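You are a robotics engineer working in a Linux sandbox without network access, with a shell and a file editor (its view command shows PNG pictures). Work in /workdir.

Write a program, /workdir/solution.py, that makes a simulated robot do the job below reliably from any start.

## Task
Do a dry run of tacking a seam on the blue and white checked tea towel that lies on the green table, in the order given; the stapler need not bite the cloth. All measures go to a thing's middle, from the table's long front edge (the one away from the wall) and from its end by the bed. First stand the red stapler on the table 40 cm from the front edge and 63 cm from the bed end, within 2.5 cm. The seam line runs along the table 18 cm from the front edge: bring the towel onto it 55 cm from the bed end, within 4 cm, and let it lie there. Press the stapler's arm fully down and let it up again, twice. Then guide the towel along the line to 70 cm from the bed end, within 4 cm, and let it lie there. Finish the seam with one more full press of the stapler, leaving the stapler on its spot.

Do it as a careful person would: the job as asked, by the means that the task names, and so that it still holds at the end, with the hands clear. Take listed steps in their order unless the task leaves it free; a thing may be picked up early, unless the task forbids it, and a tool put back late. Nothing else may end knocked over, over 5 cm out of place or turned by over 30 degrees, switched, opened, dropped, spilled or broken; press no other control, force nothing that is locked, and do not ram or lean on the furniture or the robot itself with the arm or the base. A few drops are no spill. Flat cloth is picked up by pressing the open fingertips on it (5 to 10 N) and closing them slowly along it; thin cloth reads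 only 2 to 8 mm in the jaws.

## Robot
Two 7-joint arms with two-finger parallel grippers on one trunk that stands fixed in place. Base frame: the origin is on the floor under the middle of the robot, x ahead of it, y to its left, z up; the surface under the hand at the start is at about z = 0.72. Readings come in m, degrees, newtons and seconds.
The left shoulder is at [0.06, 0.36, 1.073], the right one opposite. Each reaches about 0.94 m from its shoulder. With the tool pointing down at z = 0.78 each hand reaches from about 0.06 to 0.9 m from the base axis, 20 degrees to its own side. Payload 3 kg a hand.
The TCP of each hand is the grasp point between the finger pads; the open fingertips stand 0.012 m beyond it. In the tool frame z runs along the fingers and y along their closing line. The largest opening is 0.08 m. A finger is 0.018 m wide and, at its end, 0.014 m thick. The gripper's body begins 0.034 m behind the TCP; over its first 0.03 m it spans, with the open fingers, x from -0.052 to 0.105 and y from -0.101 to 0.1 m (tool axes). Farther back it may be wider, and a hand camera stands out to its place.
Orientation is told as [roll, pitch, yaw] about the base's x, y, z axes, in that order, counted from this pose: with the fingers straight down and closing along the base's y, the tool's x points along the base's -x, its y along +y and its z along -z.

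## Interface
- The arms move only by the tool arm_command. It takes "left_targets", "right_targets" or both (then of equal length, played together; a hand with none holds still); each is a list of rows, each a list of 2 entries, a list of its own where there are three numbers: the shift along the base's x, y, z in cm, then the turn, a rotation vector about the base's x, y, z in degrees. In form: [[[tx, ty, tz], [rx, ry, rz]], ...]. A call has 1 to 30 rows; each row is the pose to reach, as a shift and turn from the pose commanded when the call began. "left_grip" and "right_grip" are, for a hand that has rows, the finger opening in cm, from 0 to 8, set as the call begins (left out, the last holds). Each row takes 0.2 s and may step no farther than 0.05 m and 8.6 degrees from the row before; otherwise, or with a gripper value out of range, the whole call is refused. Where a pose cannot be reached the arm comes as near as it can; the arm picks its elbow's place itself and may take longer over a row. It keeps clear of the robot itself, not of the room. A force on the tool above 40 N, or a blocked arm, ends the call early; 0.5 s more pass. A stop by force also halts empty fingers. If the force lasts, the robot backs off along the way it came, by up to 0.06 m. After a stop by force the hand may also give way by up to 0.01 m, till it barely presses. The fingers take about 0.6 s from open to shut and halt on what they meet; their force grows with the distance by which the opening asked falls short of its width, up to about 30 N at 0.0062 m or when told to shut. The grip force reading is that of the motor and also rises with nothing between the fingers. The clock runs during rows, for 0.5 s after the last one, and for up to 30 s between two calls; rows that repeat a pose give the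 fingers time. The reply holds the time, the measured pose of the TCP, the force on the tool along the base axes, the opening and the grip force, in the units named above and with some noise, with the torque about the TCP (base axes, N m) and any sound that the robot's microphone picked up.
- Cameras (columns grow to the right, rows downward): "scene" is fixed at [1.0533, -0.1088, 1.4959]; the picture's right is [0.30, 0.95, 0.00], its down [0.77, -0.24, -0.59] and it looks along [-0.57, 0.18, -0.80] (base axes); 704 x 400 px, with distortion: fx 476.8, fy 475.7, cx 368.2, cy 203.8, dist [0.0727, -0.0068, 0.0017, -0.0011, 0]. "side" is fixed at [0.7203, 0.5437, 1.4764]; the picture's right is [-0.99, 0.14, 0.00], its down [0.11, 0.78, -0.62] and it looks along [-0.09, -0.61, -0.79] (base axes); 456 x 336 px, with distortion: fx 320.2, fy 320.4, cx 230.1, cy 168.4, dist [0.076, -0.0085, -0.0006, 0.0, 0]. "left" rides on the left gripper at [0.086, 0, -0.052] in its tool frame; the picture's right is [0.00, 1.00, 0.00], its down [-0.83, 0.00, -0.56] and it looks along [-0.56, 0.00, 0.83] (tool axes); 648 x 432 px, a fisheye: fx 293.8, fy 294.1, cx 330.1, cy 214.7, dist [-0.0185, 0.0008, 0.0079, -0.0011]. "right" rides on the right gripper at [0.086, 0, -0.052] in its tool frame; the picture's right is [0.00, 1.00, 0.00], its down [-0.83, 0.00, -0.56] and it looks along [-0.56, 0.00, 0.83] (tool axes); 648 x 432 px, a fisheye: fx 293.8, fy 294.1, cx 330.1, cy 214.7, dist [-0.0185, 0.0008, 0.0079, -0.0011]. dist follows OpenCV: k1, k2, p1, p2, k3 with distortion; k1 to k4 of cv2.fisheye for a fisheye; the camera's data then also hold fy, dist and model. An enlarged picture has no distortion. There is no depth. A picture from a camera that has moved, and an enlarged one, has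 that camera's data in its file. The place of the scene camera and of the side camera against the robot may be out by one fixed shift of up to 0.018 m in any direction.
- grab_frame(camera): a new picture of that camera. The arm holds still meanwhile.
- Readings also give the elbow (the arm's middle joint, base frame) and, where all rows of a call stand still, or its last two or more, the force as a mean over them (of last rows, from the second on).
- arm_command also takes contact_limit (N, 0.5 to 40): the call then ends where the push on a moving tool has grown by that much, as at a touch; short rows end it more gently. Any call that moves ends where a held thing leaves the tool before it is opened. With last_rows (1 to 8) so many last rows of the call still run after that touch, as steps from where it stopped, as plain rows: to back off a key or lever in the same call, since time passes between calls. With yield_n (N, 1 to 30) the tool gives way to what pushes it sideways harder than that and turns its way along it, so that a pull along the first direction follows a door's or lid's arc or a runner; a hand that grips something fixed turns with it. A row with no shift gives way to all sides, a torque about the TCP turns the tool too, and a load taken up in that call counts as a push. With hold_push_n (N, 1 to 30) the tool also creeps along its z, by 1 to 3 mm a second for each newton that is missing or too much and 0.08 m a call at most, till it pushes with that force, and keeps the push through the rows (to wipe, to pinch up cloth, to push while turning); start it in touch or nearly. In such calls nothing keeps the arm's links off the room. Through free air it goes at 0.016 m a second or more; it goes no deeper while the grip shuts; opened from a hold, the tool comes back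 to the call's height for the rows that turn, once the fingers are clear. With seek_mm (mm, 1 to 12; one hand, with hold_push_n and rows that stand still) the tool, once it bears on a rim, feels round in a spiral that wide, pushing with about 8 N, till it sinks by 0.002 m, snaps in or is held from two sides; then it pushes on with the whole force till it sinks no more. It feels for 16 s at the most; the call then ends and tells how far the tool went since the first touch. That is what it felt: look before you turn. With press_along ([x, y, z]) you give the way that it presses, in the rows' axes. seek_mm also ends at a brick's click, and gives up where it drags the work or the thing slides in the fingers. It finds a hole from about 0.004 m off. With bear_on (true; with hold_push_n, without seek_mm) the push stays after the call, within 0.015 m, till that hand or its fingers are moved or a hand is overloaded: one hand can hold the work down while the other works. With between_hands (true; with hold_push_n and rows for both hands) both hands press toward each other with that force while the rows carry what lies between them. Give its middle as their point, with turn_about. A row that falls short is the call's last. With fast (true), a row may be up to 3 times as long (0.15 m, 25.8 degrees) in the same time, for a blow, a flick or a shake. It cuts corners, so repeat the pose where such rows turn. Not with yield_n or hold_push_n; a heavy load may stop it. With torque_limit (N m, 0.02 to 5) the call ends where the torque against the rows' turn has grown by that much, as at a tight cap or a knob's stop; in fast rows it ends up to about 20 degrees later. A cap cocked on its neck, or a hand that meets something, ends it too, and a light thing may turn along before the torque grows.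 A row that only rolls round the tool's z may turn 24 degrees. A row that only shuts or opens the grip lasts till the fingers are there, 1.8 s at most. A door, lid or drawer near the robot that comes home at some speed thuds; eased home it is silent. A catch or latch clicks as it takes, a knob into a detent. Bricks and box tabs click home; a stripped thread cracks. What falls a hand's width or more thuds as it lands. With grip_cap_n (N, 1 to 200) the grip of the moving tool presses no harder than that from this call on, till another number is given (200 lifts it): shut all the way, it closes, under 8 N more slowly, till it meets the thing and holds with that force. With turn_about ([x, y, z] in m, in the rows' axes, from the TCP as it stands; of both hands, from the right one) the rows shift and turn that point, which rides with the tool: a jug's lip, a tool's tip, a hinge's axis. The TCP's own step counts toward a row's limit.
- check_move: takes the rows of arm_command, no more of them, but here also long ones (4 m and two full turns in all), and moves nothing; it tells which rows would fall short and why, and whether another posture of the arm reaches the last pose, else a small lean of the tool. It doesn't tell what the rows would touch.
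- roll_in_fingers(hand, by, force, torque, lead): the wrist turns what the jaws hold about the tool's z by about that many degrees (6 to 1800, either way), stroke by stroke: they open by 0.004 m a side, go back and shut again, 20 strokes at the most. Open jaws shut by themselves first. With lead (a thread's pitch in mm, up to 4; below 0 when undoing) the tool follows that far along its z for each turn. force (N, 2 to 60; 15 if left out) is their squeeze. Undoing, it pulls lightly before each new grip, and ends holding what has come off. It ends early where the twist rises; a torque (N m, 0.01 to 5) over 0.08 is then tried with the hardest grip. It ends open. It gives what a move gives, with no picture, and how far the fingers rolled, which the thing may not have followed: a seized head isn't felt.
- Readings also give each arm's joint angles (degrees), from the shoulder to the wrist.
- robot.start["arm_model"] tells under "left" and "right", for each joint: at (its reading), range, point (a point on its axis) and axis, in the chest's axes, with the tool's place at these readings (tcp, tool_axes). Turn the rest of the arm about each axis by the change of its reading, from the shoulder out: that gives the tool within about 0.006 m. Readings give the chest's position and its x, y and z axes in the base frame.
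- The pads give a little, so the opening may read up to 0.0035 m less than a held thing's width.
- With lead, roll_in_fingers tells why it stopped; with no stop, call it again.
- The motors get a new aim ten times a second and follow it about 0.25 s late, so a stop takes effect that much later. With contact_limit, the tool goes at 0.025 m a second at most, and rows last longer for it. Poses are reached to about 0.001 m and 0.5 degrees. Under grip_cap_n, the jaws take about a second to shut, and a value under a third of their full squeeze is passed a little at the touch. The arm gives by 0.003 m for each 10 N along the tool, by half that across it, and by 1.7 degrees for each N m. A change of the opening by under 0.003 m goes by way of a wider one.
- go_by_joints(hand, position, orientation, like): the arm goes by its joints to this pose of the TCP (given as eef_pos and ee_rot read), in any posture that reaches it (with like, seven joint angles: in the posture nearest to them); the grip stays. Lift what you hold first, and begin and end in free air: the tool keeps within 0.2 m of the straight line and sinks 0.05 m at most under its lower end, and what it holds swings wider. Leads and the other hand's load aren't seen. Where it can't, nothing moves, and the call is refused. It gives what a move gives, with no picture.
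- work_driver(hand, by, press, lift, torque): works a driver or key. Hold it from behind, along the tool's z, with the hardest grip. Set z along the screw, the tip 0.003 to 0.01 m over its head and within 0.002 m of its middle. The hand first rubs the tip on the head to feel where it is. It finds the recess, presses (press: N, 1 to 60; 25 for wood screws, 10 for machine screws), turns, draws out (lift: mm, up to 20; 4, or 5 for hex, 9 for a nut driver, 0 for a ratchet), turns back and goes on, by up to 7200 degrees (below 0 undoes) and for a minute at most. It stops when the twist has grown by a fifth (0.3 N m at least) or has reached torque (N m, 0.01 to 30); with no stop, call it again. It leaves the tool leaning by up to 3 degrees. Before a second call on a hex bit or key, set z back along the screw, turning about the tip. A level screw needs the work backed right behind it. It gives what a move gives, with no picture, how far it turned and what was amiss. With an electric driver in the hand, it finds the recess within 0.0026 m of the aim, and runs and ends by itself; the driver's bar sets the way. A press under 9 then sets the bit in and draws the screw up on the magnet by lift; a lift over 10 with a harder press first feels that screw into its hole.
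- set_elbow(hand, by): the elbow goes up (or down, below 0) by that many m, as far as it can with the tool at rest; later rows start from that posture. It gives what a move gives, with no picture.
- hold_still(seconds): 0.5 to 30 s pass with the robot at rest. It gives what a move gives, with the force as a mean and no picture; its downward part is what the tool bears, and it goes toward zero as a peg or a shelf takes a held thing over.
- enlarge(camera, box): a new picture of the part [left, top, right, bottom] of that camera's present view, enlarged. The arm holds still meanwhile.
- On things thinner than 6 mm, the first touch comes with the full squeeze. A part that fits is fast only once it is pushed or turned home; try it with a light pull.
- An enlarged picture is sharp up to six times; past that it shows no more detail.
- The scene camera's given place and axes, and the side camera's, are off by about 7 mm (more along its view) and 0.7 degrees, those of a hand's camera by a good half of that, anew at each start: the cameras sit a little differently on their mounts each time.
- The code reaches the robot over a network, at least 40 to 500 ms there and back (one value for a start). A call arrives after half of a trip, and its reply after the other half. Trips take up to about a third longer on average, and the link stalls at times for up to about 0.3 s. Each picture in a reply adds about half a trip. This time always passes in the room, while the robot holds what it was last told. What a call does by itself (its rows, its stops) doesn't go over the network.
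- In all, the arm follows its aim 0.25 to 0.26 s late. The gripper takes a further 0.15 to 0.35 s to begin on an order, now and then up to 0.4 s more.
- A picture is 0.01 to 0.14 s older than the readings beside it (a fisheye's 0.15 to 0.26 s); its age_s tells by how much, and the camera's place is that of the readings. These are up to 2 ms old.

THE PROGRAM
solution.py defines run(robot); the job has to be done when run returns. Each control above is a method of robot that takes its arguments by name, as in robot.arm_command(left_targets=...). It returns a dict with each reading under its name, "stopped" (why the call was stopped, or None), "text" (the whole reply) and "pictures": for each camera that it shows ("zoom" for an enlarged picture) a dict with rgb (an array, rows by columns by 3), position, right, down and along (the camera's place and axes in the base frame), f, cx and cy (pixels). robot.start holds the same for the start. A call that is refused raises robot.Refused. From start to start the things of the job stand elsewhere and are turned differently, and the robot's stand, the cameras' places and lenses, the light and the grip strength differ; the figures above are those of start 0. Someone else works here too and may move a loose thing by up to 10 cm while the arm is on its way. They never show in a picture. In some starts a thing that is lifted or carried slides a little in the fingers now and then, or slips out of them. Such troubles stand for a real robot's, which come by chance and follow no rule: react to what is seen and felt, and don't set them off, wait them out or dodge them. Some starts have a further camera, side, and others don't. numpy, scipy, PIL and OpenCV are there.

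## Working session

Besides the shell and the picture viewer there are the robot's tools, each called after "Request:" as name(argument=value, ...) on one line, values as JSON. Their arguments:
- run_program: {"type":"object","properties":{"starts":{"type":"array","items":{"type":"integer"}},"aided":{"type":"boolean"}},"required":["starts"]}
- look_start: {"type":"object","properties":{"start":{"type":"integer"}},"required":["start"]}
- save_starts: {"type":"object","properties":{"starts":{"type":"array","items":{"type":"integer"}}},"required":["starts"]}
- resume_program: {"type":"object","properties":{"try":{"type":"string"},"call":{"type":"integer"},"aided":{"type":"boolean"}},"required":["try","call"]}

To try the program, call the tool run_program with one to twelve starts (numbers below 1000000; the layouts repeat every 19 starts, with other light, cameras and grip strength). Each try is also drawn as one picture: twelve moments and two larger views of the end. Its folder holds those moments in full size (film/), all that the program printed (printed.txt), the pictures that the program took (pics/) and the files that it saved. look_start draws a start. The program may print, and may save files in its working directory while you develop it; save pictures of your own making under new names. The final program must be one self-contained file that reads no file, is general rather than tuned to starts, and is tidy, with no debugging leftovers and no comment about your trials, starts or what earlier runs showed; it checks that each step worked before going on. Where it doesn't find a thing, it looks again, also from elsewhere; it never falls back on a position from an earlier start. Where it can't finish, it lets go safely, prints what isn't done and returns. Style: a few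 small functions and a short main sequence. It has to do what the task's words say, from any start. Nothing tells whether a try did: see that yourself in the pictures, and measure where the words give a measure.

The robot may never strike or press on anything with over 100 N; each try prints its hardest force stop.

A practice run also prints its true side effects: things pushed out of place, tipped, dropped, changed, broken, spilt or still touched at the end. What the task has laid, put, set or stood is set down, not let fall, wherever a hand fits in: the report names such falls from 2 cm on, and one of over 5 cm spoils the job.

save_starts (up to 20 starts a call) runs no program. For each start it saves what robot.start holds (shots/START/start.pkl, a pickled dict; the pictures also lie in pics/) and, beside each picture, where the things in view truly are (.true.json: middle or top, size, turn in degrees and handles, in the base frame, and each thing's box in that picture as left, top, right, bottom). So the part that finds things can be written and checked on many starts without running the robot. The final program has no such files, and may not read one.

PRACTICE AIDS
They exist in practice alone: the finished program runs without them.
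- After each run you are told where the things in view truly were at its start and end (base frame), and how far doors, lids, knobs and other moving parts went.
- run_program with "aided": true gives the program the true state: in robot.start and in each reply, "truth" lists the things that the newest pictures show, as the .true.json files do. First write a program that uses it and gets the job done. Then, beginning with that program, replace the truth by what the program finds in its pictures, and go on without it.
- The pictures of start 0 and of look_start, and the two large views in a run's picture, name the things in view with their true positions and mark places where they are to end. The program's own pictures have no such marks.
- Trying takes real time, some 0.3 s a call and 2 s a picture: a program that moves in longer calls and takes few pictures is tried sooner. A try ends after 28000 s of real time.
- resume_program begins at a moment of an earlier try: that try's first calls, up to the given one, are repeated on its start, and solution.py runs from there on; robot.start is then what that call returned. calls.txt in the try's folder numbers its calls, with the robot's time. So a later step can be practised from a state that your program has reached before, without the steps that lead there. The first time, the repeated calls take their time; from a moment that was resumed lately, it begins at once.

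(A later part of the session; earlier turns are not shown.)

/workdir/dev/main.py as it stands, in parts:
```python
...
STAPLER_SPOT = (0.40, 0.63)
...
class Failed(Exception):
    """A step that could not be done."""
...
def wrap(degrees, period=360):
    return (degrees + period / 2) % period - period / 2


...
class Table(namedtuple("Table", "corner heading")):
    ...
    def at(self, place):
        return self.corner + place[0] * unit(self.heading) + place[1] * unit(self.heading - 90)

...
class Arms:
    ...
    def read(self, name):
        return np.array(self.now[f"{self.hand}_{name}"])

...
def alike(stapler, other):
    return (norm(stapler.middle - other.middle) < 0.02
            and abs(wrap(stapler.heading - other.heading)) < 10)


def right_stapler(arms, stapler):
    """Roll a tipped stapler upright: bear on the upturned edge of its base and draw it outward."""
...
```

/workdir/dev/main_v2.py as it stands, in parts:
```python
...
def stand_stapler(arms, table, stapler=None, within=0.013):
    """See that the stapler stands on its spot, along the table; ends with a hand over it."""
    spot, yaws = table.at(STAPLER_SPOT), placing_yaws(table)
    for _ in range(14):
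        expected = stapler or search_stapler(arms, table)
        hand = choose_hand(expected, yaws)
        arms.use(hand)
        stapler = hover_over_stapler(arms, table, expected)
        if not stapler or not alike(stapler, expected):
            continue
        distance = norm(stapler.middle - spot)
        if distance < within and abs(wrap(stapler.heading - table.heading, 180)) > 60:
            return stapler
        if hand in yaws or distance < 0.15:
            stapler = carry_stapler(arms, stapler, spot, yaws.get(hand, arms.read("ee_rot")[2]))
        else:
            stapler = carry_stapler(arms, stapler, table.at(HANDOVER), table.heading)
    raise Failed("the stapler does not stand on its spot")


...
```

```bash
cd /workdir && cp dev/main.py solution.py && cat -n dev/main.py
```

```text
     1	"""Dry run of tacking a seam: stand the stapler, then slide the towel and press, stop by stop."""
     2	from collections import namedtuple
     3	from contextlib import suppress
     4	
     5	import cv2
     6	import numpy as np
     7	from numpy.linalg import norm
     8	from scipy.optimize import least_squares
     9	from scipy.spatial.transform import Rotation
    10	
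    11	# Places on the table: metres from its front edge and from its bed end.
    12	STAPLER_SPOT = (0.40, 0.63)
    13	CLEARANCE = 0.008  # keeps the towel's far edge off the stapler
    14	FIRST_STOP = (0.18 - CLEARANCE, 0.55)
    15	SECOND_STOP = (0.18 - CLEARANCE, 0.70)
    16	HANDOVER = (0.17, 0.64)
    17	
    18	TABLE_Z = 0.72
    19	CLOTH_Z = TABLE_Z + 0.008
    20	TRAVEL_Z = TABLE_Z + 0.16
    21	GRIP_Z = TABLE_Z + 0.046
    22	PRESSED_Z = TABLE_Z + 0.055  # of the TCP, with the stapler's arm fully down
    23	LIFT = 0.036  # so that the fingers pass over a stapler that has slipped out of them
    24	LEAN = 20  # the fingers lean outward by this many degrees at the stapler, for reach
    25	NOSE = 0.045  # from the stapler's middle to where it is pressed, or taken by one end
    26	
    27	SIDE = {"left": 1, "right": -1}
    28	SHOULDER = {hand: np.array([0.06, 0.36 * side]) for hand, side in SIDE.items()}
    29	SHOULDER_Z = 1.073
    30	ARM_LENGTH = 0.719  # from shoulder to wrist
    31	WRIST = (0.088, 0.207)  # beside the tool's axis, and behind the TCP
    32	PLAIN_POSTURE = [0, 0, 0, 135, 0, 45, 0]
    33	CAMERA = [-0.086, 0, 0.052]  # from the TCP, with the fingers straight down
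    34	
    35	# Cross-sections of the stapler's red cap from nose to hinge: place, half width, bottom, top.
    36	CAP = [(-0.066, 0.007, 0.042, 0.055), (-0.061, 0.015, 0.043, 0.058),
    37	       (-0.035, 0.0165, 0.039, 0.060), (-0.005, 0.017, 0.035, 0.058),
    38	       (0.042, 0.0165, 0.028, 0.050), (0.069, 0.0155, 0.029, 0.041),
    39	       (0.072, 0.006, 0.024, 0.038)]
    40	CAP_POINTS = np.array([(x, side * y, z) for x, half, low, top in CAP for side in (-1, 1)
    41	                       for y, z in ((half, low), (half, top - 0.007), (half / 2, top))])
    42	
    43	# The cells of a view from above, in the base frame.
    44	CELL = 0.002
    45	GRID = np.stack(np.meshgrid(np.arange(0.1, 1.1, CELL), np.arange(-0.9, 1.0, CELL),
    46	                            indexing="ij"), -1)
    47	
    48	# A stapler heads from nose to hinge; it is tipped to its left (1) or right (-1), or stands (0).
    49	Stapler = namedtuple("Stapler", "middle heading tipped misfit", defaults=(0, 0))
    50	Towel = namedtuple("Towel", "middle heading cells whole")  # heading: of one of its sides
    51	
    52	
    53	class Failed(Exception):
    54	    """A step that could not be done."""
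    55	
    56	
    57	# ---------------------------------------------------------------- geometry
    58	
    59	def unit(degrees):
    60	    return np.array([np.cos(np.radians(degrees)), np.sin(np.radians(degrees))])
    61	
    62	
    63	def bearing(vector):
    64	    return np.degrees(np.arctan2(vector[1], vector[0]))
    65	
    66	
    67	def wrap(degrees, period=360):
    68	    return (degrees + period / 2) % period - period / 2
    69	
    70	
    71	def attitude(yaw, lean=0):
    72	    return Rotation.from_euler("yz", [-lean, yaw], degrees=True)
    73	
    74	
    75	def outward(hand, point, heading):
    76	    """The heading or its opposite, whichever points away from that hand's shoulder."""
    77	    radial = bearing(point - SHOULDER[hand])
    78	    return radial + wrap(heading - radial, 180)
    79	
    80	
    81	def slack(hand, point, yaw):
    82	    """How far that arm is from fully stretched when it holds the stapler at a point."""
    83	    offset = np.append(point - SHOULDER[hand], GRIP_Z - SHOULDER_Z)
    84	    x, y, z = attitude(yaw, LEAN).inv().apply(offset)
    85	    return ARM_LENGTH - np.hypot(np.hypot(x, y) - WRIST[0], z + WRIST[1])
    86	
    87	
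    88	class Table(namedtuple("Table", "corner heading")):
    89	    """The front corner by the bed, and the direction from the front edge to the wall."""
    90	
    91	    def at(self, place):
    92	        return self.corner + place[0] * unit(self.heading) + place[1] * unit(self.heading - 90)
    93	
    94	    def holds(self, points):
    95	        offsets = points - self.corner
    96	        return (offsets @ unit(self.heading) > -0.08) & (offsets @ unit(self.heading - 90) > 0)
    97	
    98	
    99	# ---------------------------------------------------------------- seeing
   100	
   101	def project(pic, points):
   102	    """Pixels of base-frame points in a hand camera's fisheye picture."""
   103	    x, y, z = ((points - pic["position"]) @ pic[axis] for axis in ("right", "down", "along"))
   104	    radius = np.hypot(x, y) + 1e-9
   105	    angle = np.arctan2(radius, z)
   106	    scale = angle * np.polyval([*pic["dist"][::-1], 1], angle ** 2) / radius
   107	    return np.stack([pic["f"] * x * scale + pic["cx"], pic["fy"] * y * scale + pic["cy"]], -1)
   108	
   109	
   110	def sight_line(pic, pixel):
   111	    """Rough direction in which a pixel looks."""
   112	    x, y = (pixel - [pic["cx"], pic["cy"]]) / pic["f"]
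   113	    angle = np.hypot(x, y)
   114	    sideways = (x * pic["right"] + y * pic["down"]) * np.sinc(angle / np.pi)
   115	    return sideways + np.cos(angle) * pic["along"]
   116	
   117	
   118	def tints(pic):
   119	    """Logarithms of red and of blue over green, which shade and exposure hardly change."""
   120	    colour = np.log(cv2.GaussianBlur(pic["rgb"].astype(np.float32), (0, 0), 0.8) + 4)
   121	    return colour[..., 0] - colour[..., 1], colour[..., 2] - colour[..., 1]
   122	
   123	
   124	def morph(mask, operation, size):
   125	    disc = cv2.getStructuringElement(cv2.MORPH_ELLIPSE, (size, size))
   126	    return cv2.morphologyEx(mask.astype(np.uint8), operation, disc) > 0
   127	
   128	
   129	def outlines(mask, least_area):
   130	    found = cv2.findContours(mask.astype(np.uint8), cv2.RETR_EXTERNAL, cv2.CHAIN_APPROX_NONE)[0]
   131	    found = sorted(found, key=cv2.contourArea, reverse=True)
   132	    return [outline[:, 0] for outline in found if cv2.contourArea(outline) > least_area]
   133	
   134	
   135	def filled(outline, shape):
   136	    return cv2.fillPoly(np.zeros(shape, np.uint8), [outline], 1) > 0
   137	
   138	
   139	def top_view(pic, height):
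   140	    """The tints on a level plane, and the cells that are seen clear of the fingers."""
   141	    pixels = project(pic, np.insert(GRID, 2, height, axis=2))
   142	    u, v = pixels.astype(np.float32).transpose(2, 0, 1)
   143	    seen = (np.hypot(u - pic["cx"], v - pic["cy"]) < pic["f"]) & (v < pic["cy"] + 0.2 * pic["f"])
   144	    seen &= (v > 1) & (u > 1) & (u < pic["rgb"].shape[1] - 2)
   145	    red, blue = (cv2.remap(tint, u, v, cv2.INTER_LINEAR) for tint in tints(pic))
   146	    return red, blue, seen
   147	
   148	
   149	def checked_cells(red, blue, seen):
   150	    """The cells of blue cloth, with the white stripes filled in."""
   151	    squares = seen & (blue - red > 0.6) & (blue > 0.25)
   152	    return morph(morph(squares, cv2.MORPH_CLOSE, 17), cv2.MORPH_OPEN, 9)
   153	
   154	
   155	def strongest_edge(image, valid, about):
   156	    """A point and the normal's bearing of the line across which the image rises most."""
   157	    rise = np.dstack(np.gradient(cv2.GaussianBlur(image, (0, 0), 2)))[valid]
   158	    points = GRID[valid]
   159	    lines = []
   160	    for normal in about + np.arange(-25, 25, 0.5) + 0.25:
   161	        strips = np.round(points @ unit(normal) / CELL).astype(int)
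   162	        totals = np.bincount(strips - strips.min(), rise @ unit(normal))
   163	        totals = np.convolve(totals, [0.25, 0.5, 0.25], "same")
   164	        lines.append((totals.max(), normal, (totals.argmax() + strips.min()) * CELL))
   165	    _, normal, offset = max(lines)
   166	    on_line = abs(points @ unit(normal) - offset) < CELL
   167	    weights = np.maximum(rise[on_line] @ unit(normal), 1e-9)
   168	    return np.average(points[on_line], 0, weights), normal
   169	
   170	
   171	def see_edges(pic):
   172	    """The table's front edge and its bed end: floor and bed are both redder than its top."""
   173	    red, blue, seen = top_view(pic, TABLE_Z)
   174	    valid = morph(seen & ~checked_cells(red, blue, seen), cv2.MORPH_ERODE, 11)
   175	    green = np.clip(np.percentile(red[valid], 20) - red, -0.08, 0).astype(np.float32)
   176	    return strongest_edge(green, valid, 0), strongest_edge(green, valid, -90)
   177	
   178	
   179	def table_through(front, end, heading):
   180	    return Table(end + ((front - end) @ unit(heading)) * unit(heading), heading)
   181	
   182	
   183	def see_towel(pic, table):
   184	    red, blue, seen = top_view(pic, CLOTH_Z)
   185	    found = outlines(checked_cells(red, blue, seen & table.holds(GRID)), 0.01 / CELL ** 2)
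   186	    if not found:
   187	        return None
   188	    cells = filled(found[0], seen.shape)
   189	    whole = seen[morph(cells, cv2.MORPH_DILATE, 11)].all()
   190	    return Towel(GRID[cells].mean(0), -cv2.minAreaRect(found[0])[2], cells, whole)
   191	
   192	
   193	def towel_unmoved(pic, towel):
   194	    """Whether, near the camera, no cloth shows beside the towel's place and no table within it."""
   195	    red, blue, seen = top_view(pic, CLOTH_Z)
   196	    cloth = checked_cells(red, blue, seen)
   197	    near = seen & (norm(GRID - pic["position"][:2], axis=2) < 0.25)
   198	    gained = morph(near & cloth & ~towel.cells, cv2.MORPH_ERODE, 13)
   199	    lost = morph(near & ~cloth & towel.cells, cv2.MORPH_ERODE, 15)
   200	    return not (gained | lost).any()
   201	
   202	
   203	def cap_pixels(pic, tipped, x, y, heading, rise=0):
   204	    along, across, up = CAP_POINTS.T
   205	    if tipped:
   206	        across, up = tipped * (up - 0.03), across + 0.018
   207	    points = attitude(heading).apply(np.stack([along, across, up], -1))
   208	    return project(pic, points + [x, y, TABLE_Z + rise])
   209	
   210	
   211	def fit_stapler(pic, outline, tipped):
   212	    """The place and heading at which the red cap best explains an outline."""
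   213	    directions = unit(np.arange(0, 360, 15))
   214	    extent = (outline @ directions).max(0) + 0.5
   215	    sight = sight_line(pic, outline.mean(0))
   216	    distance = (GRIP_Z - pic["position"][2]) / min(sight[2], -0.1)
   217	    guess = (pic["position"] + distance * sight)[:2]
   218	
   219	    def misfit(pose):
   220	        gaps = (cap_pixels(pic, tipped, *pose) @ directions).max(0) - extent
   221	        return np.append(gaps * distance / pic["f"], 0.5 * pose[3])
   222	
   223	    fits = [least_squares(misfit, [*guess, heading, 0], x_scale=[1, 1, 860, 1], max_nfev=20)
   224	            for heading in range(45, 360, 90)]
   225	    best = min(fits, key=lambda fit: fit.cost)
   226	    return Stapler(best.x[:2], wrap(best.x[2]), tipped, np.sqrt(np.mean(best.fun ** 2)))
   227	
   228	
   229	def red_outlines(pic):
   230	    """Outlines of the red patches, each without thin outgrowths such as mirrorings in chrome."""
   231	    red, blue = tints(pic)
   232	    patches = morph((red > 0.34) & (blue > -0.3), cv2.MORPH_OPEN, 5)
   233	    for outline in outlines(patches, 150)[:8]:
   234	        patch = filled(outline, red.shape)
   235	        size = int(cv2.distanceTransform(patch.astype(np.uint8), cv2.DIST_L2, 5).max()) | 1
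   236	        core = filled(outlines(morph(patch, cv2.MORPH_OPEN, size), 0)[0], red.shape)
   237	        yield outlines(patch & morph(core, cv2.MORPH_DILATE, 3), 0)[0]
   238	
   239	
   240	def see_stapler(pic, table):
   241	    """The best fit near the camera; far off, any flat red thing looks like the cap."""
   242	    fits = [fit_stapler(pic, outline, tipped)
   243	            for outline in red_outlines(pic) for tipped in (0, 1, -1)]
   244	    fits = [fit for fit in fits if fit.misfit < 0.003 and table.holds(fit.middle)
   245	            and norm(fit.middle - pic["position"][:2]) < 0.15 + pic["position"][2] - GRIP_Z]
   246	    return min(fits, key=lambda fit: fit.misfit, default=None)
   247	
   248	
   249	def stapler_unmoved(pic, stapler):
   250	    """Whether the nose, which shows in front of shut fingers, is still where it was seen."""
   251	    corner = cap_pixels(pic, 0, *stapler.middle, stapler.heading).min(0)
   252	    return any(norm(outline.min(0) - corner) < 0.2 * pic["f"] for outline in red_outlines(pic))
   253	
   254	
   255	# ---------------------------------------------------------------- moving
   256	
   257	class Arms:
   258	    """Straight moves of one hand at a time, the other one being parked."""
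   259	
   260	    def __init__(self, robot):
   261	        self.robot = robot
   262	        self.now = robot.start
   263	        self.hand = "right"
   264	
   265	    def read(self, name):
   266	        return np.array(self.now[f"{self.hand}_{name}"])
   267	
   268	    def way_to(self, position, turn):
   269	        """The shift (cm) and the rotation vector (degrees) from the present pose to another."""
   270	        present = Rotation.from_euler("xyz", self.read("ee_rot"), degrees=True)
   271	        change = np.zeros(3) if turn is None else (turn * present.inv()).as_rotvec(degrees=True)
   272	        return np.array([100 * (position - self.read("eef_pos")), change])
   273	
   274	    def command(self, rows, grip=None, **options):
   275	        if grip is not None:
   276	            options[f"{self.hand}_grip"] = grip
   277	        self.now = self.robot.arm_command(**{f"{self.hand}_targets": rows.tolist()}, **options)
   278	
   279	    def move(self, position, turn=None, step=0.04, **options):
   280	        """Go straight to a pose; False if something ended the move early."""
   281	        way = self.way_to(position, turn)
   282	        count = int(max(norm(way[0]) / (100 * step), norm(way[1]) / 8)) + 1
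   283	        rows = np.linspace(way / count, way, count)
   284	        for remaining in range(count, 0, -30):
   285	            self.command(rows[:min(remaining, 30)], **options)
   286	            if self.now["stopped"]:
   287	                return False
   288	        return True
   289	
   290	    def rise(self, height, **options):
   291	        return self.move(self.read("eef_pos") + [0, 0, height], **options)
   292	
   293	    def dwell(self, rows, **options):
   294	        self.command(np.zeros((rows, 2, 3)), **options)
   295	
   296	    def travel(self, position, turn):
   297	        """Go to a pose with open fingers, passing above the things on the table."""
   298	        start, route = self.read("eef_pos"), [(position, turn)]
   299	        if norm((position - start)[:2]) > 0.08:
   300	            route = [([*point[:2], TRAVEL_Z], pose) for point, pose in ((start, None), *route)
   301	                     if point[2] < TRAVEL_Z] + route
   302	        for point, pose in route:
   303	            if not self.move(point, pose, grip=8):
   304	                raise Failed(f"the {self.hand} arm was stopped on its way")
   305	
   306	    def park(self):
   307	        self.travel([0.40, 0.5 * SIDE[self.hand], 1.08], attitude(0))
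   308	
   309	    def unwind(self):
   310	        """Bring the arm back to its plain posture, well above the table."""
   311	        position = [0.55, 0.33 * SIDE[self.hand], 1.0]
   312	        self.travel(position, attitude(0))
   313	        with suppress(self.robot.Refused):
   314	            self.now = self.robot.go_by_joints(hand=self.hand, position=position,
   315	                                               orientation=[0, 0, 0], like=PLAIN_POSTURE)
   316	
   317	    def use(self, hand):
   318	        if abs(self.read("joint angles")[[0, 2, 4]]).max() > 120:
   319	            self.unwind()
   320	        if hand != self.hand:
   321	            self.park()
   322	            self.hand = hand
   323	
   324	    def look(self):
   325	        return self.robot.grab_frame(camera=self.hand)["pictures"][self.hand]
   326	
   327	    def look_from(self, point, height, lean=-10):
   328	        """A picture from that height above a point of the table's plane."""
   329	        self.use("left" if point[1] > -0.15 else "right")
   330	        turn = attitude(0, lean)
   331	        self.travel([*point, TABLE_Z + height] - turn.apply(CAMERA), turn)
   332	        return self.look()
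   333	
   334	    def holding(self):
   335	        return 0.02 < self.read("opening") < 0.05
   336	
   337	    def let_go(self):
   338	        """Set down what the hand holds, open the fingers and draw them up."""
   339	        if self.holding():
   340	            depth = self.read("eef_pos")[2] - GRIP_Z + 0.008
   341	            self.rise(-depth, step=0.002, contact_limit=3)
   342	        self.dwell(2, grip=8)
   343	        self.rise(0.05, step=0.02)
   344	
   345	
   346	# ---------------------------------------------------------------- the table
   347	
   348	def measure_table(arms):
   349	    """Find the table from high up, then measure each edge from right above it."""
   350	    for viewpoint in ((0.30, 0.45), (0.24, 0.62), (0.38, 0.28)):
   351	        (front, heading), (end, _) = see_edges(arms.look_from(viewpoint, 0.45))
   352	        rough = table_through(front, end, heading)
   353	        (near, _), (end, _) = see_edges(arms.look_from(rough.at((0, 0.03)), 0.28))
   354	        (front, _), _ = see_edges(arms.look_from(rough.at((0, STAPLER_SPOT[1])), 0.28))
   355	        table = table_through(front, end, bearing(front - near) + 90)
   356	        if norm(table.corner - rough.corner) < 0.03 and abs(table.heading - rough.heading) < 3:
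   357	            return table
   358	    raise Failed("the table's edges were not found")
   359	
   360	
   361	# ---------------------------------------------------------------- the stapler
   362	
   363	def search_stapler(arms, table):
   364	    for place in ((-0.03, 0.88), (-0.03, 0.55), (0.15, 0.70), (0.05, 1.08), (0.12, 0.35)):
   365	        stapler = see_stapler(arms.look_from(table.at(place), 0.42, lean=-3), table)
   366	        if stapler:
   367	            return stapler
   368	    raise Failed("no standing stapler was seen")
   369	
   370	
   371	def placing_yaws(table):
   372	    """For each hand that reaches the spot, a yaw that keeps the stapler out of the towel's way."""
   373	    spot = table.at(STAPLER_SPOT)
   374	    nearer = "left" if spot[1] > 0 else "right"
   375	    yaws = {nearer: table.heading - 70 * SIDE[nearer]}
   376	    for hand, side in SIDE.items():
   377	        for yaw in table.heading - side * np.array([70, 78, 85]):
   378	            if slack(hand, spot, yaw) > 0.018:
   379	                yaws[hand] = yaw
   380	    return yaws
   381	
   382	
   383	def grip_pose(hand, stapler):
   384	    """Where and at what yaw to take the stapler: by its middle, or far off by its near end."""
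   385	    yaw = outward(hand, stapler.middle, stapler.heading)
   386	    if slack(hand, stapler.middle, yaw) > 0.005:
   387	        return stapler.middle, yaw
   388	    askew = np.clip(bearing(stapler.middle - SHOULDER[hand]) - yaw, -20, 20)
   389	    return stapler.middle - NOSE * unit(yaw), yaw + askew
   390	
   391	
   392	def choose_hand(stapler, yaws):
   393	    """A hand that reaches the stapler; best one that reaches its spot too and faces its nose."""
   394	    def drawbacks(hand):
   395	        return (SIDE[hand] * stapler.middle[1] < -0.14,
   396	                max(0.005 - slack(hand, *grip_pose(hand, stapler)), 0),
   397	                hand not in yaws,
   398	                abs(wrap(stapler.heading - bearing(stapler.middle - SHOULDER[hand]))))
   399	
   400	    return min(SIDE, key=drawbacks)
   401	
   402	
   403	def hover_over_stapler(arms, table, stapler):
   404	    """Line the open hand up just above where the stapler was, and see it from there."""
   405	    yaw = outward(arms.hand, stapler.middle, stapler.heading)
   406	    arms.travel([*(stapler.middle - 0.02 * unit(yaw)), GRIP_Z + 0.055], attitude(yaw, LEAN))
   407	    return see_stapler(arms.look(), table)
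   408	
   409	
   410	def alike(stapler, other):
   411	    return (norm(stapler.middle - other.middle) < 0.02
   412	            and abs(wrap(stapler.heading - other.heading)) < 10)
   413	
   414	
   415	def right_stapler(arms, stapler):
   416	    """Roll a tipped stapler upright: bear on the upturned edge of its base and draw it outward."""
   417	    yaw = outward(arms.hand, stapler.middle, stapler.heading)
   418	    to_base = unit(stapler.heading - 97 * stapler.tipped)
   419	    edge = stapler.middle + 0.03 * to_base
   420	    arms.move([*edge, TABLE_Z + 0.085], attitude(yaw, 12), step=0.01, grip=0)
   421	    arms.dwell(2)
   422	    if not arms.rise(-0.045, step=0.002, contact_limit=3):
   423	        arms.dwell(3, hold_push_n=8)
   424	        arms.move(arms.read("eef_pos") + [*(0.05 * to_base), 0], step=0.005, hold_push_n=8)
   425	    arms.rise(TABLE_Z + 0.1 - arms.read("eef_pos")[2], step=0.015)
   426	
   427	
   428	def carry_stapler(arms, stapler, target, target_yaw):
   429	    """Take the stapler by the sides of its cap to a target; gives where it should now stand."""
   430	    point, yaw = grip_pose(arms.hand, stapler)
   431	    ahead = norm(stapler.middle - point)
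   432	    reversal = 180 * (abs(wrap(stapler.heading - yaw)) > 90)
   433	    arms.move([*point, GRIP_Z + 0.035], attitude(yaw, LEAN), step=0.015)
   434	    if arms.move([*point, GRIP_Z], step=0.004, contact_limit=4):
   435	        arms.dwell(4, grip=0)
   436	    if arms.holding() and arms.rise(LIFT, step=0.01) and arms.holding():
   437	        point = target - ahead * unit(target_yaw)
   438	        arms.move([*point, GRIP_Z + LIFT], attitude(target_yaw, LEAN), step=0.02)
   439	        yaw = arms.read("ee_rot")[2]
   440	        stapler = Stapler(arms.read("eef_pos")[:2] + ahead * unit(yaw), yaw + reversal)
   441	    arms.let_go()
   442	    return stapler
   443	
   444	
   445	def stand_stapler(arms, table, stapler=None, within=0.013):
   446	    """See that the stapler stands on its spot, along the table; ends with a hand over it."""
   447	    spot, yaws = table.at(STAPLER_SPOT), placing_yaws(table)
   448	    for _ in range(14):
   449	        expected = stapler or search_stapler(arms, table)
   450	        hand = choose_hand(expected, yaws)
   451	        arms.use(hand)
   452	        stapler = hover_over_stapler(arms, table, expected)
   453	        if stapler and stapler.tipped:
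   454	            right_stapler(arms, stapler)
   455	        if not stapler or stapler.tipped or not alike(stapler, expected):
   456	            continue
   457	        distance = norm(stapler.middle - spot)
   458	        if distance < within and abs(wrap(stapler.heading - table.heading, 180)) > 60:
   459	            return stapler
   460	        if hand in yaws or distance < 0.15:
   461	            stapler = carry_stapler(arms, stapler, spot, yaws.get(hand, arms.read("ee_rot")[2]))
   462	        else:
   463	            stapler = carry_stapler(arms, stapler, table.at(HANDOVER), table.heading)
   464	    raise Failed("the stapler does not stand on its spot")
   465	
   466	
   467	def press_stapler(arms, stapler):
   468	    """Touch the nose with shut fingers, push it to its stop and let it up; True if it got there."""
   469	    nose = stapler.middle - NOSE * unit(stapler.heading)
   470	    above = [*nose, TABLE_Z + 0.088]
   471	    arms.move(above, attitude(outward(arms.hand, nose, stapler.heading), 12), step=0.01, grip=0)
   472	    arms.dwell(2)
   473	    touched = not arms.rise(-0.028, step=0.002, contact_limit=2)
   474	    if touched and stapler_unmoved(arms.look(), stapler):
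   475	        arms.dwell(14, hold_push_n=15, press_along=[*(-0.25 * unit(stapler.heading)), -1])
   476	    height, force = arms.read("eef_pos")[2], arms.read("ft_force")[2]
   477	    arms.move(above, step=0.005)
   478	    return abs(height - PRESSED_Z) < 0.008 and force > 10
   479	
   480	
   481	# ---------------------------------------------------------------- the towel
   482	
   483	def find_towel(arms, table, near):
   484	    """See the whole towel from above, looking first near a place and then along the table."""
   485	    for place in (near, (0.2, 0.3), (0.2, 0.6), (0.2, 0.95)):
   486	        middle = table.at(place)
   487	        for height in (0.42, 0.46, 0.5):
   488	            towel = see_towel(arms.look_from(middle - [0.2 * height, 0], height), table)
   489	            if not towel:
   490	                break
   491	            if towel.whole and norm(towel.middle - middle) < 0.12:
   492	                return towel
   493	            middle = towel.middle
   494	    raise Failed("the towel was not seen")
   495	
   496	
   497	def slide_towel(arms, table, towel, goal, seen_twice):
   498	    """Draw the towel to a goal, flat and square, under fingertips set near its leading edge."""
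   499	    direction = bearing(goal - towel.middle)
   500	    skew = wrap(towel.heading - table.heading, 90)
   501	    start, end = towel.middle + 0.08 * unit(direction), goal + 0.08 * unit(direction - skew)
   502	    yaw = wrap(direction + 45 * SIDE[arms.hand], 180) - 45 * SIDE[arms.hand]
   503	    arms.travel([*start, TABLE_Z + 0.06], attitude(yaw))
   504	    if not (seen_twice or towel_unmoved(arms.look(), towel)):
   505	        return
   506	    arms.rise(-0.052, step=0.003, contact_limit=3)
   507	    if arms.read("eef_pos")[2] < TABLE_Z + 0.035:
   508	        arms.dwell(3, hold_push_n=6)
   509	        arms.move([*end, arms.read("eef_pos")[2]], attitude(yaw - skew), step=0.013, hold_push_n=6)
   510	    arms.rise(0.04, step=0.015)
   511	
   512	
   513	def lay_towel(arms, table, stop, near, within=0.015):
   514	    """See that the towel lies at a stop of the seam line."""
   515	    towel = None
   516	    for _ in range(6):
   517	        before, towel = towel, find_towel(arms, table, near)
   518	        if norm(towel.middle - table.at(stop)) < within:
   519	            return towel
   520	        seen_twice = before and norm(towel.middle - before.middle) < 0.01
   521	        slide_towel(arms, table, towel, table.at(stop), seen_twice)
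   522	        near = stop
   523	    raise Failed("the towel does not lie at its stop")
   524	
   525	
   526	# ---------------------------------------------------------------- the job
   527	
   528	def tack(arms, table, stapler, towel, stop):
   529	    """One full press, once the stapler and the towel are both seen to be in their places still."""
   530	    for _ in range(4):
   531	        stapler = stand_stapler(arms, table, stapler)
   532	        if not towel_unmoved(arms.look(), towel):
   533	            towel = lay_towel(arms, table, stop, near=stop, within=0.022)
   534	            stapler = stand_stapler(arms, table, stapler)
   535	        if press_stapler(arms, stapler):
   536	            return stapler, towel
   537	    raise Failed("the stapler's arm did not go fully down")
   538	
   539	
   540	def check_result(arms, table, stapler):
   541	    """Go over both things until a last look from above shows them in their places."""
   542	    for _ in range(3):
   543	        stand_stapler(arms, table, stapler)
   544	        lay_towel(arms, table, SECOND_STOP, near=SECOND_STOP, within=0.025)
   545	        stapler = see_stapler(arms.look_from(table.at((0.17, STAPLER_SPOT[1])), 0.3, 0), table)
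   546	        if stapler and norm(stapler.middle - table.at(STAPLER_SPOT)) < 0.025:
   547	            return
   548	    raise Failed("the stapler was not seen on its spot from above")
   549	
   550	
   551	def run(robot):
   552	    arms = Arms(robot)
   553	    to_do = ["stand the stapler on its spot", "bring the towel onto the seam line", "press twice",
   554	             "guide the towel along the line", "press once more", "check the result"]
   555	    try:
   556	        table = measure_table(arms)
   557	        stapler = stand_stapler(arms, table, within=0.009)
   558	        to_do.pop(0)
   559	        for stop, presses in ((FIRST_STOP, 2), (SECOND_STOP, 1)):
   560	            towel = lay_towel(arms, table, stop, near=FIRST_STOP)
   561	            to_do.pop(0)
   562	            for _ in range(presses):
   563	                stapler, towel = tack(arms, table, stapler, towel, stop)
   564	            to_do.pop(0)
   565	        check_result(arms, table, stapler)
   566	        arms.park()
   567	    except (Failed, robot.Refused) as trouble:
   568	        print(f"Stopped: {trouble}. Not done: {'; '.join(to_do)}.")
   569	        with suppress(robot.Refused):
   570	            arms.let_go()
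```

```bash
cd /workdir && cat dev/log.py; echo ------; cat dev/show.sh; echo ------; cat dev/summ.py; echo -----; cat dev/t6.py; echo ----; cat dev/dataset.py; echo ----; cat dev/common.py; echo; echo ----; cat dev/exp.py
```

```text
# ---- development logging
import time as _time
_LOG=open('log.txt','w')
def _p(*a): print(*a,file=_LOG,flush=True)
def _fmt(v):
    if isinstance(v,Towel): return f'Towel({v.middle.round(4)},{v.heading:.1f},{v.cells.sum()*CELL**2:.4f},{v.whole})'
    if isinstance(v,Stapler): return f'Stapler({v.middle.round(4)},{v.heading:.1f},{v.misfit*1000:.1f},T{v.tipped})'
    if isinstance(v,Table): return f'Table({v.corner.round(4)},{v.heading:.2f}) spot {v.at(STAPLER_SPOT).round(4)}'
    return repr(v)
def _wrap(name):
    f=globals()[name]
    def g(*a,**k):
        if name in('right_stapler','carry_stapler','press_stapler','slide_towel'): _p('>>',name)
        r=f(*a,**k); _p('==',name,_fmt(r)); return r
    globals()[name]=g
for _n in 'measure_table see_stapler see_towel towel_unmoved stapler_unmoved right_stapler carry_stapler press_stapler slide_towel'.split():
    if _n in globals(): _wrap(_n)
class _R:
    def __init__(s,r): s.r=r; s.start=r.start; s.Refused=r.Refused
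    def __getattr__(s,n): return getattr(s.r,n)
    def arm_command(s,**k):
        n=s.r.arm_command(**k); h='left' if 'left_targets' in k else 'right'
        o={a:b for a,b in k.items() if 'targets' not in a and a!='press_along'}
        x=[l for l in n['text'].split('\n') if not l.startswith(('left_','right_','chest','t:','left joints','right joints','stopped'))]
        _p(f"t={n['t']:.1f} {h[0]} n={len(k[h+'_targets'])} {o} p={n[h+'_eef_pos']} r={n[h+'_ee_rot']} F={n[h+'_ft_force']} o={n[h+'_opening']} g={n[h+'_grasp_force']} J={[round(a) for a in n[h+'_joint angles']]}",(n['stopped'] or '')[:90],x or '')
        return n
    def go_by_joints(s,**k):
        n=s.r.go_by_joints(**k); h=k['hand']; _p('== unwind',n[h+'_eef_pos'],n[h+'_joint angles'],n['stopped']); return n
    def grab_frame(s,**k):
        r=s.r.grab_frame(**k)
        T=[f"{t['name']} {t['centre']} {t.get('yaw','')} {t.get('tilt','')}" for t in r.get('truth',[]) if t['name'] in('stapler','tea towel')]
        _p('   pic',k['camera'],*T); return r
_run=run
def run(robot): _run(_R(robot))
------
#!/bin/bash
sed -e "s/{'left_grip': 8} //; s/{'right_grip': 8} //; s/stopped in row/ST/; s/([a-z]* hand): the force on the tool changed.*//; s/, /,/g; s/ g=[0-9.]*//; s/np.float64//g; s/'contact_limit'/cl/; s/'hold_push_n'/hp/" $1/log.txt | cut -c1-220
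------
import sys,re,glob; sys.path.insert(0,'/workdir/dev')
from common import *
np.set_printoptions(precision=0,suppress=True)
for d in sorted(glob.glob(f'/workdir/runs/{sys.argv[1]}_start*'),key=lambda d:int(d.split('start')[1])):
    n=int(d.split('start')[1]); T=truth(n%19); t=np.array(T['green table']['top'][:2])
    gs,g1,g2=t+[.035,-.018],t+[-.185,.062],t+[-.1855,-.088]
    L=open(d+'/log.txt').read().split('\n'); ev=[]; S=W=None; k=0; hand=''; act=False; done=True
    for l in L:
        if l.startswith('t='): hand=l.split()[1]; tt=l.split()[0]
        if l.startswith('   pic'):
            for nm in ('stapler','tea towel'):
                m=re.search(nm+r' \[([^\]]*)\]',l)
                if m:
                    v=np.array(eval(m[1]))[:2]; old=S if nm=='stapler' else W
                    if old is not None and np.linalg.norm(v-old)>0.006 and act!=nm: ev.append(f'MOVED-{nm}{(v-old)*1000}')
                    if nm=='stapler': S=v
                    else: W=v
                    if act==nm and done: act=False
        if l.startswith('>>'): done=False
        if l.startswith(('== carry','== slide','== press')): done=True
        if l.startswith(('== unwind','== press_stapler False','== stapler_unmoved False')): ev.append(l[3:24])
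        if 'out of reach' in l: ev.append('OOR')
        if l.startswith('>> carry'): ev.append('carry-'+hand); act='stapler'
        if l.startswith('>> slide'): ev.append('slide'); act='tea towel'
        if l.startswith('== see_towel Towel'): Wm=np.array([float(x) for x in re.search(r'\[([^\]]*)\]',l)[1].split()])
        if l.startswith('>> press'):
            k+=1
            if k!=2: ev.append(f'(S{(S-gs)*1000} W{(W-(g1 if k<3 else g2))*1000})' if S is not None else f'(Wseen{(Wm-(g1 if k<3 else g2))*1000})')
        if "hold_push_n': 1" in l:
            p=eval(re.search(r'p=(\[[^\]]*\])',l)[1]); F=eval(re.search(r'F=(\[[^\]]*\])',l)[1]); ev.append(f'press-{hand}:{p[2]:.4f}/{F[2]:.0f}N')
        if re.match('== (see_.*None|towel_unmoved False)',l): ev.append(l[3:])
        if 'stopped' in l and 'changed by as much' not in l: ev.append('STOP:'+l.split('stopped')[1][:80])
        if 'heard' in l and "hold_push_n': 1" not in l: ev.append(l[l.index('heard'):])
    print(n,n%19,tt,' '.join(ev),open(d+'/printed.txt').read()[:200])
-----
import sys; sys.path.insert(0,'dev')
from dataset import *
import main as M
from multiprocessing import Pool
np.set_printoptions(precision=1,suppress=True,linewidth=200)
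def one(it):
    pic=loadpic(it['path']); T=M.Table(it['corner'],0)
    if it['S'] is None: return None
    uv=M.project(pic,it['S']); vis=40<uv[0]<608 and 25<uv[1]<270
    hover=it['p'][2]<0.85 and abs(it['r'][1]+20)<3; search=abs(it['r'][1]-3)<1.5
    if not(hover or search): return None
    s=M.see_stapler(pic,T)
    if s is None: return (it['path'],hover,vis,None)
    e=s.middle-it['S'][:2]; a=it['r'][2]
    return (it['path'],hover,vis,np.array([1000*e@M.unit(a),1000*e@M.unit(a+90),M.wrap(s.heading-it['Y']),1000*s.misfit]))
if __name__=='__main__':
    I=[i for p in sys.argv[1:] for i in items(p+'_*')]
    R=[r for r in Pool(8).map(one,I) if r]
    for p,h,v,e in R:
        if (e is None and v) or (e is not None and (abs(e[:2]).max()>(10 if h else 20) or abs(e[2])>(5 if h else 15) or e[3]>1.9)): print(p[14:],'hover' if h else 'search',v,e)
    for hv in(True,False):
        E=np.array([e for p,h,v,e in R if h==hv and e is not None and abs(e[:2]).max()<40 and abs(e[2])<30]); print(hv,len(E),E.mean(0),E.std(0))
----
import sys,re,glob; sys.path.insert(0,'/workdir/dev')
from common import *
def items(pattern):
    for d in sorted(glob.glob('/workdir/runs/'+pattern)):
        try: L=open(d+'/log.txt').read().split('\n')
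        except FileNotFoundError: continue
        n=int(d.split('start')[1]); t=np.array(truth(n%19)['green table']['top'][:2])
        P=[p for p in sorted(glob.glob(d+'/pics/*.png')) if '/000_' not in p]; k=0; p=r=None
        for l in L:
            if l.startswith('t='):
                p=eval(re.search(r'p=(\[[^\]]*\])',l)[1]); r=eval(re.search(r' r=(\[[^\]]*\])',l)[1])
            if l.startswith('   pic') and k<len(P):
                m=re.search(r'stapler \[([^\]]*)\] (\S+) (\S+)',l); w=re.search(r'tea towel \[([^\]]*)\]',l)
                yield dict(path=P[k],n=n,p=p,r=r,S=np.array(eval(m[1])) if m else None,Y=float(m[2]) if m else None,W=np.array(eval(w[1])) if w else None,corner=t+[-0.365,0.612])
                k+=1
----
import pickle, json, glob, numpy as np, cv2
def load(n):
    s=pickle.load(open(f'/workdir/shots/{n}/start.pkl','rb'))
    return s
def truth(n):
    T={}
    for f in glob.glob(f'/workdir/shots/{n}/pics/*.true.json'):
        d=json.load(open(f))
        if isinstance(d,dict): d=d.get('things',d)
        for t in d:
            T.setdefault(t['name'],t)
    return T
def project(pic, P):
    d=np.asarray(P,float)-np.asarray(pic['position'])
    x,y,z=d@np.asarray(pic['right']),d@np.asarray(pic['down']),d@np.asarray(pic['along'])
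    k=pic.get('dist')
    if pic.get('model')=='fisheye':
        r=np.hypot(x,y)+1e-12; t=np.arctan2(r,z)
        s=t*(1+k[0]*t**2+k[1]*t**4+k[2]*t**6+k[3]*t**8)/r
        a,b=x*s,y*s
    else:
        z=np.maximum(z,1e-3); a,b=x/z,y/z
        if k is not None:
            r2=np.minimum(a*a+b*b,3); g=1+k[0]*r2+k[1]*r2**2+k[4]*r2**3
            a,b=a*g+2*k[2]*a*b+k[3]*(r2+2*a*a), b*g+k[2]*(r2+2*b*b)+2*k[3]*a*b
    return np.stack([pic['f']*a+pic['cx'],pic.get('fy',pic['f'])*b+pic['cy']],-1)
def ortho(pic,x0=0.25,x1=1.2,y0=-0.7,y1=0.85,z=0.72,res=0.002):
    X,Y=np.meshgrid(np.arange(x0,x1,res),np.arange(y0,y1,res),indexing='ij')
    uv=project(pic,np.stack([X,Y,np.full_like(X,z)],-1)).astype(np.float32)
    return cv2.remap(pic['rgb'],uv[...,0],uv[...,1],cv2.INTER_LINEAR)
def loadpic(path):
    p=json.load(open(path[:-4]+'.json'))
    p={k:(np.array(v) if isinstance(v,list) else v) for k,v in p.items()}
    p['rgb']=cv2.imread(path)[...,::-1].copy()
    return p
def montage(ims,cols,path,scale=1):
    ims=[cv2.resize(i,None,fx=scale,fy=scale,interpolation=cv2.INTER_AREA) for i in ims]
    H=max(i.shape[0] for i in ims);W=max(i.shape[1] for i in ims)
    M=np.zeros((H*((len(ims)+cols-1)//cols),W*cols,3),np.uint8)
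    for n,i in enumerate(ims): M[n//cols*H:n//cols*H+i.shape[0],n%cols*W:n%cols*W+i.shape[1]]=i
    cv2.imwrite(path,M[...,::-1])

----

def tip(arms,st,side):
    yaw=outward(arms.hand,st.middle,st.heading); d=unit(st.heading+90*side)
    p=st.middle-0.042*d
    arms.move([*p,TABLE_Z+0.09],attitude(yaw,12),step=0.01,grip=0); arms.dwell(2)
    arms.move([*p,TABLE_Z+0.062],step=0.006)
    arms.move([*(p+0.06*d),TABLE_Z+0.060],step=0.015); arms.rise(0.04)
def run(robot):
    arms=Arms(_R(robot)); T={t['name']:t for t in robot.start['truth']}
    table=Table(np.array(T['green table']['top'][:2])+[-0.365,0.612],0)
    st=Stapler(np.array(T['stapler']['centre'][:2]),0); arms.use('left')
    st=hover_over_stapler(arms,table,st)
    for side in (1,-1,1,-1):
        _p('#### tip',side); tip(arms,st,side); _p('#### right')
        for _ in range(4):
            st=hover_over_stapler(arms,table,st) or st
            if not st.tipped: break
            right_stapler(arms,st)
        if st.tipped: return
        if side==-1: st=stand_stapler(arms,table,st)
```

```bash
cd /workdir && python - <<'E'
s=open('dev/main.py').read()
s=s.replace('''def alike(stapler, other):
    return (norm(stapler.middle - other.middle) < 0.02
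            and abs(wrap(stapler.heading - other.heading)) < 10)
''','''def alike(stapler, other):
    """Whether two sightings agree; the ends of a tipped stapler cannot be told apart."""
    turn = wrap(stapler.heading - other.heading, 180 if stapler.tipped else 360)
    return (norm(stapler.middle - other.middle) < 0.02 and abs(turn) < 10
            and abs(stapler.tipped) == abs(other.tipped))
''')
s=s.replace('''    for _ in range(14):
''','''    for _ in range(20):
''')
s=s.replace('''        if stapler and stapler.tipped:
            right_stapler(arms, stapler)
        if not stapler or stapler.tipped or not alike(stapler, expected):
            continue
        distance = norm(stapler.middle - spot)
        if distance < within and abs(wrap(stapler.heading - table.heading, 180)) > 60:
            return stapler
        if hand in yaws or distance < 0.15:
''','''        if not stapler or not alike(stapler, expected):
            continue
        distance = norm(stapler.middle - spot)
        if stapler.tipped:
            right_stapler(arms, stapler)
        elif distance < within and abs(wrap(stapler.heading - table.heading, 180)) > 60:
            return stapler
        elif hand in yaws or distance < 0.15:
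''')
s=s.replace('''        if stapler and norm(stapler.middle - table.at(STAPLER_SPOT)) < 0.025:
            return
''','''        if stapler and not stapler.tipped and norm(stapler.middle - table.at(STAPLER_SPOT)) < 0.025:
            return
''')
s=s.replace('raise Failed("no standing stapler was seen")','raise Failed("the stapler was not seen")')
open('dev/main.py','w').write(s)
t=open('dev/t6.py').read()
t=t.replace("1000*s.misfit]))","1000*s.misfit,s.tipped]))").replace("or e[3]>1.9))","or e[3]>1.9 or e[4]))")
open('dev/t6.py','w').write(t)
E
awk 'length>100' dev/main.py; time python dev/t6.py 012 014
```

```text
012_start5/pics/051_right.png hover True [-45.5  -7.4  -1.    0.6   0. ]
012_start5/pics/052_right.png hover True [-40.3  -6.7  -0.6   0.8   0. ]
012_start8/pics/012_right.png search True [-10.4  -2.4   3.1   2.4   0. ]
012_start8/pics/072_right.png hover True None
012_start9/pics/011_left.png search True [-4.1  4.8 -4.2  2.7  0. ]
014_start117/pics/011_left.png search True [-11.1 -15.5   2.7   2.1   0. ]
014_start118/pics/018_left.png hover True [14.  -5.1 -0.9  0.8  0. ]
014_start118/pics/031_left.png hover True [13.7 -4.9 -0.8  0.7  0. ]
014_start118/pics/052_left.png hover True [13.9 -4.8 -0.4  0.7  0. ]
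014_start118/pics/053_left.png hover True [13.8 -4.8 -0.5  0.7  0. ]
014_start118/pics/063_left.png hover True [13.3 -5.2 -0.5  0.8  0. ]
014_start118/pics/064_left.png hover True [12.8 -5.1 -0.4  0.7  0. ]
014_start118/pics/089_left.png hover True [12.1 -4.8 -0.9  0.5  0. ]
014_start118/pics/090_left.png hover True [13.4 -5.3 -0.7  0.7  0. ]
014_start118/pics/100_left.png hover True [13.3 -5.1 -0.8  0.8  0. ]
014_start121/pics/012_right.png search True [  5.3   5.7 167.7   1.1   0. ]
014_start122/pics/013_right.png search True [-8.2  0.1  2.6  2.6  0. ]
014_start122/pics/016_right.png hover True [  2.1 -19.5 -10.3   0.6   0. ]
014_start123/pics/011_left.png search True [-4.5  9.1 -4.5  2.6  0. ]
014_start124/pics/011_left.png search True [  1.6   3.  176.5   1.4   0. ]
True 188 [ 1.  -0.3 -0.2  0.6  0. ] [4.2 3.  0.9 0.2 0. ]
False 18 [-5.2 -1.6  0.3  1.5  0. ] [3.3 5.  1.9 0.7 0. ]
real	0m17.526s
user	0m33.455s
sys	0m0.460s
```

```bash
cd /workdir && sed -i 's/attitude(target_yaw, LEAN), step=0.02)/attitude(target_yaw, LEAN), step=0.012)/' dev/main.py && grep -n "step=0.012" dev/main.py && cat dev/main.py dev/log.py > solution.py && sed -i "s/if l.startswith(('== unwind',/if l.startswith(('== unwind','>> right_st',/" dev/summ.py
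```

```text
440:        arms.move([*point, GRIP_Z + LIFT], attitude(target_yaw, LEAN), step=0.012)
```

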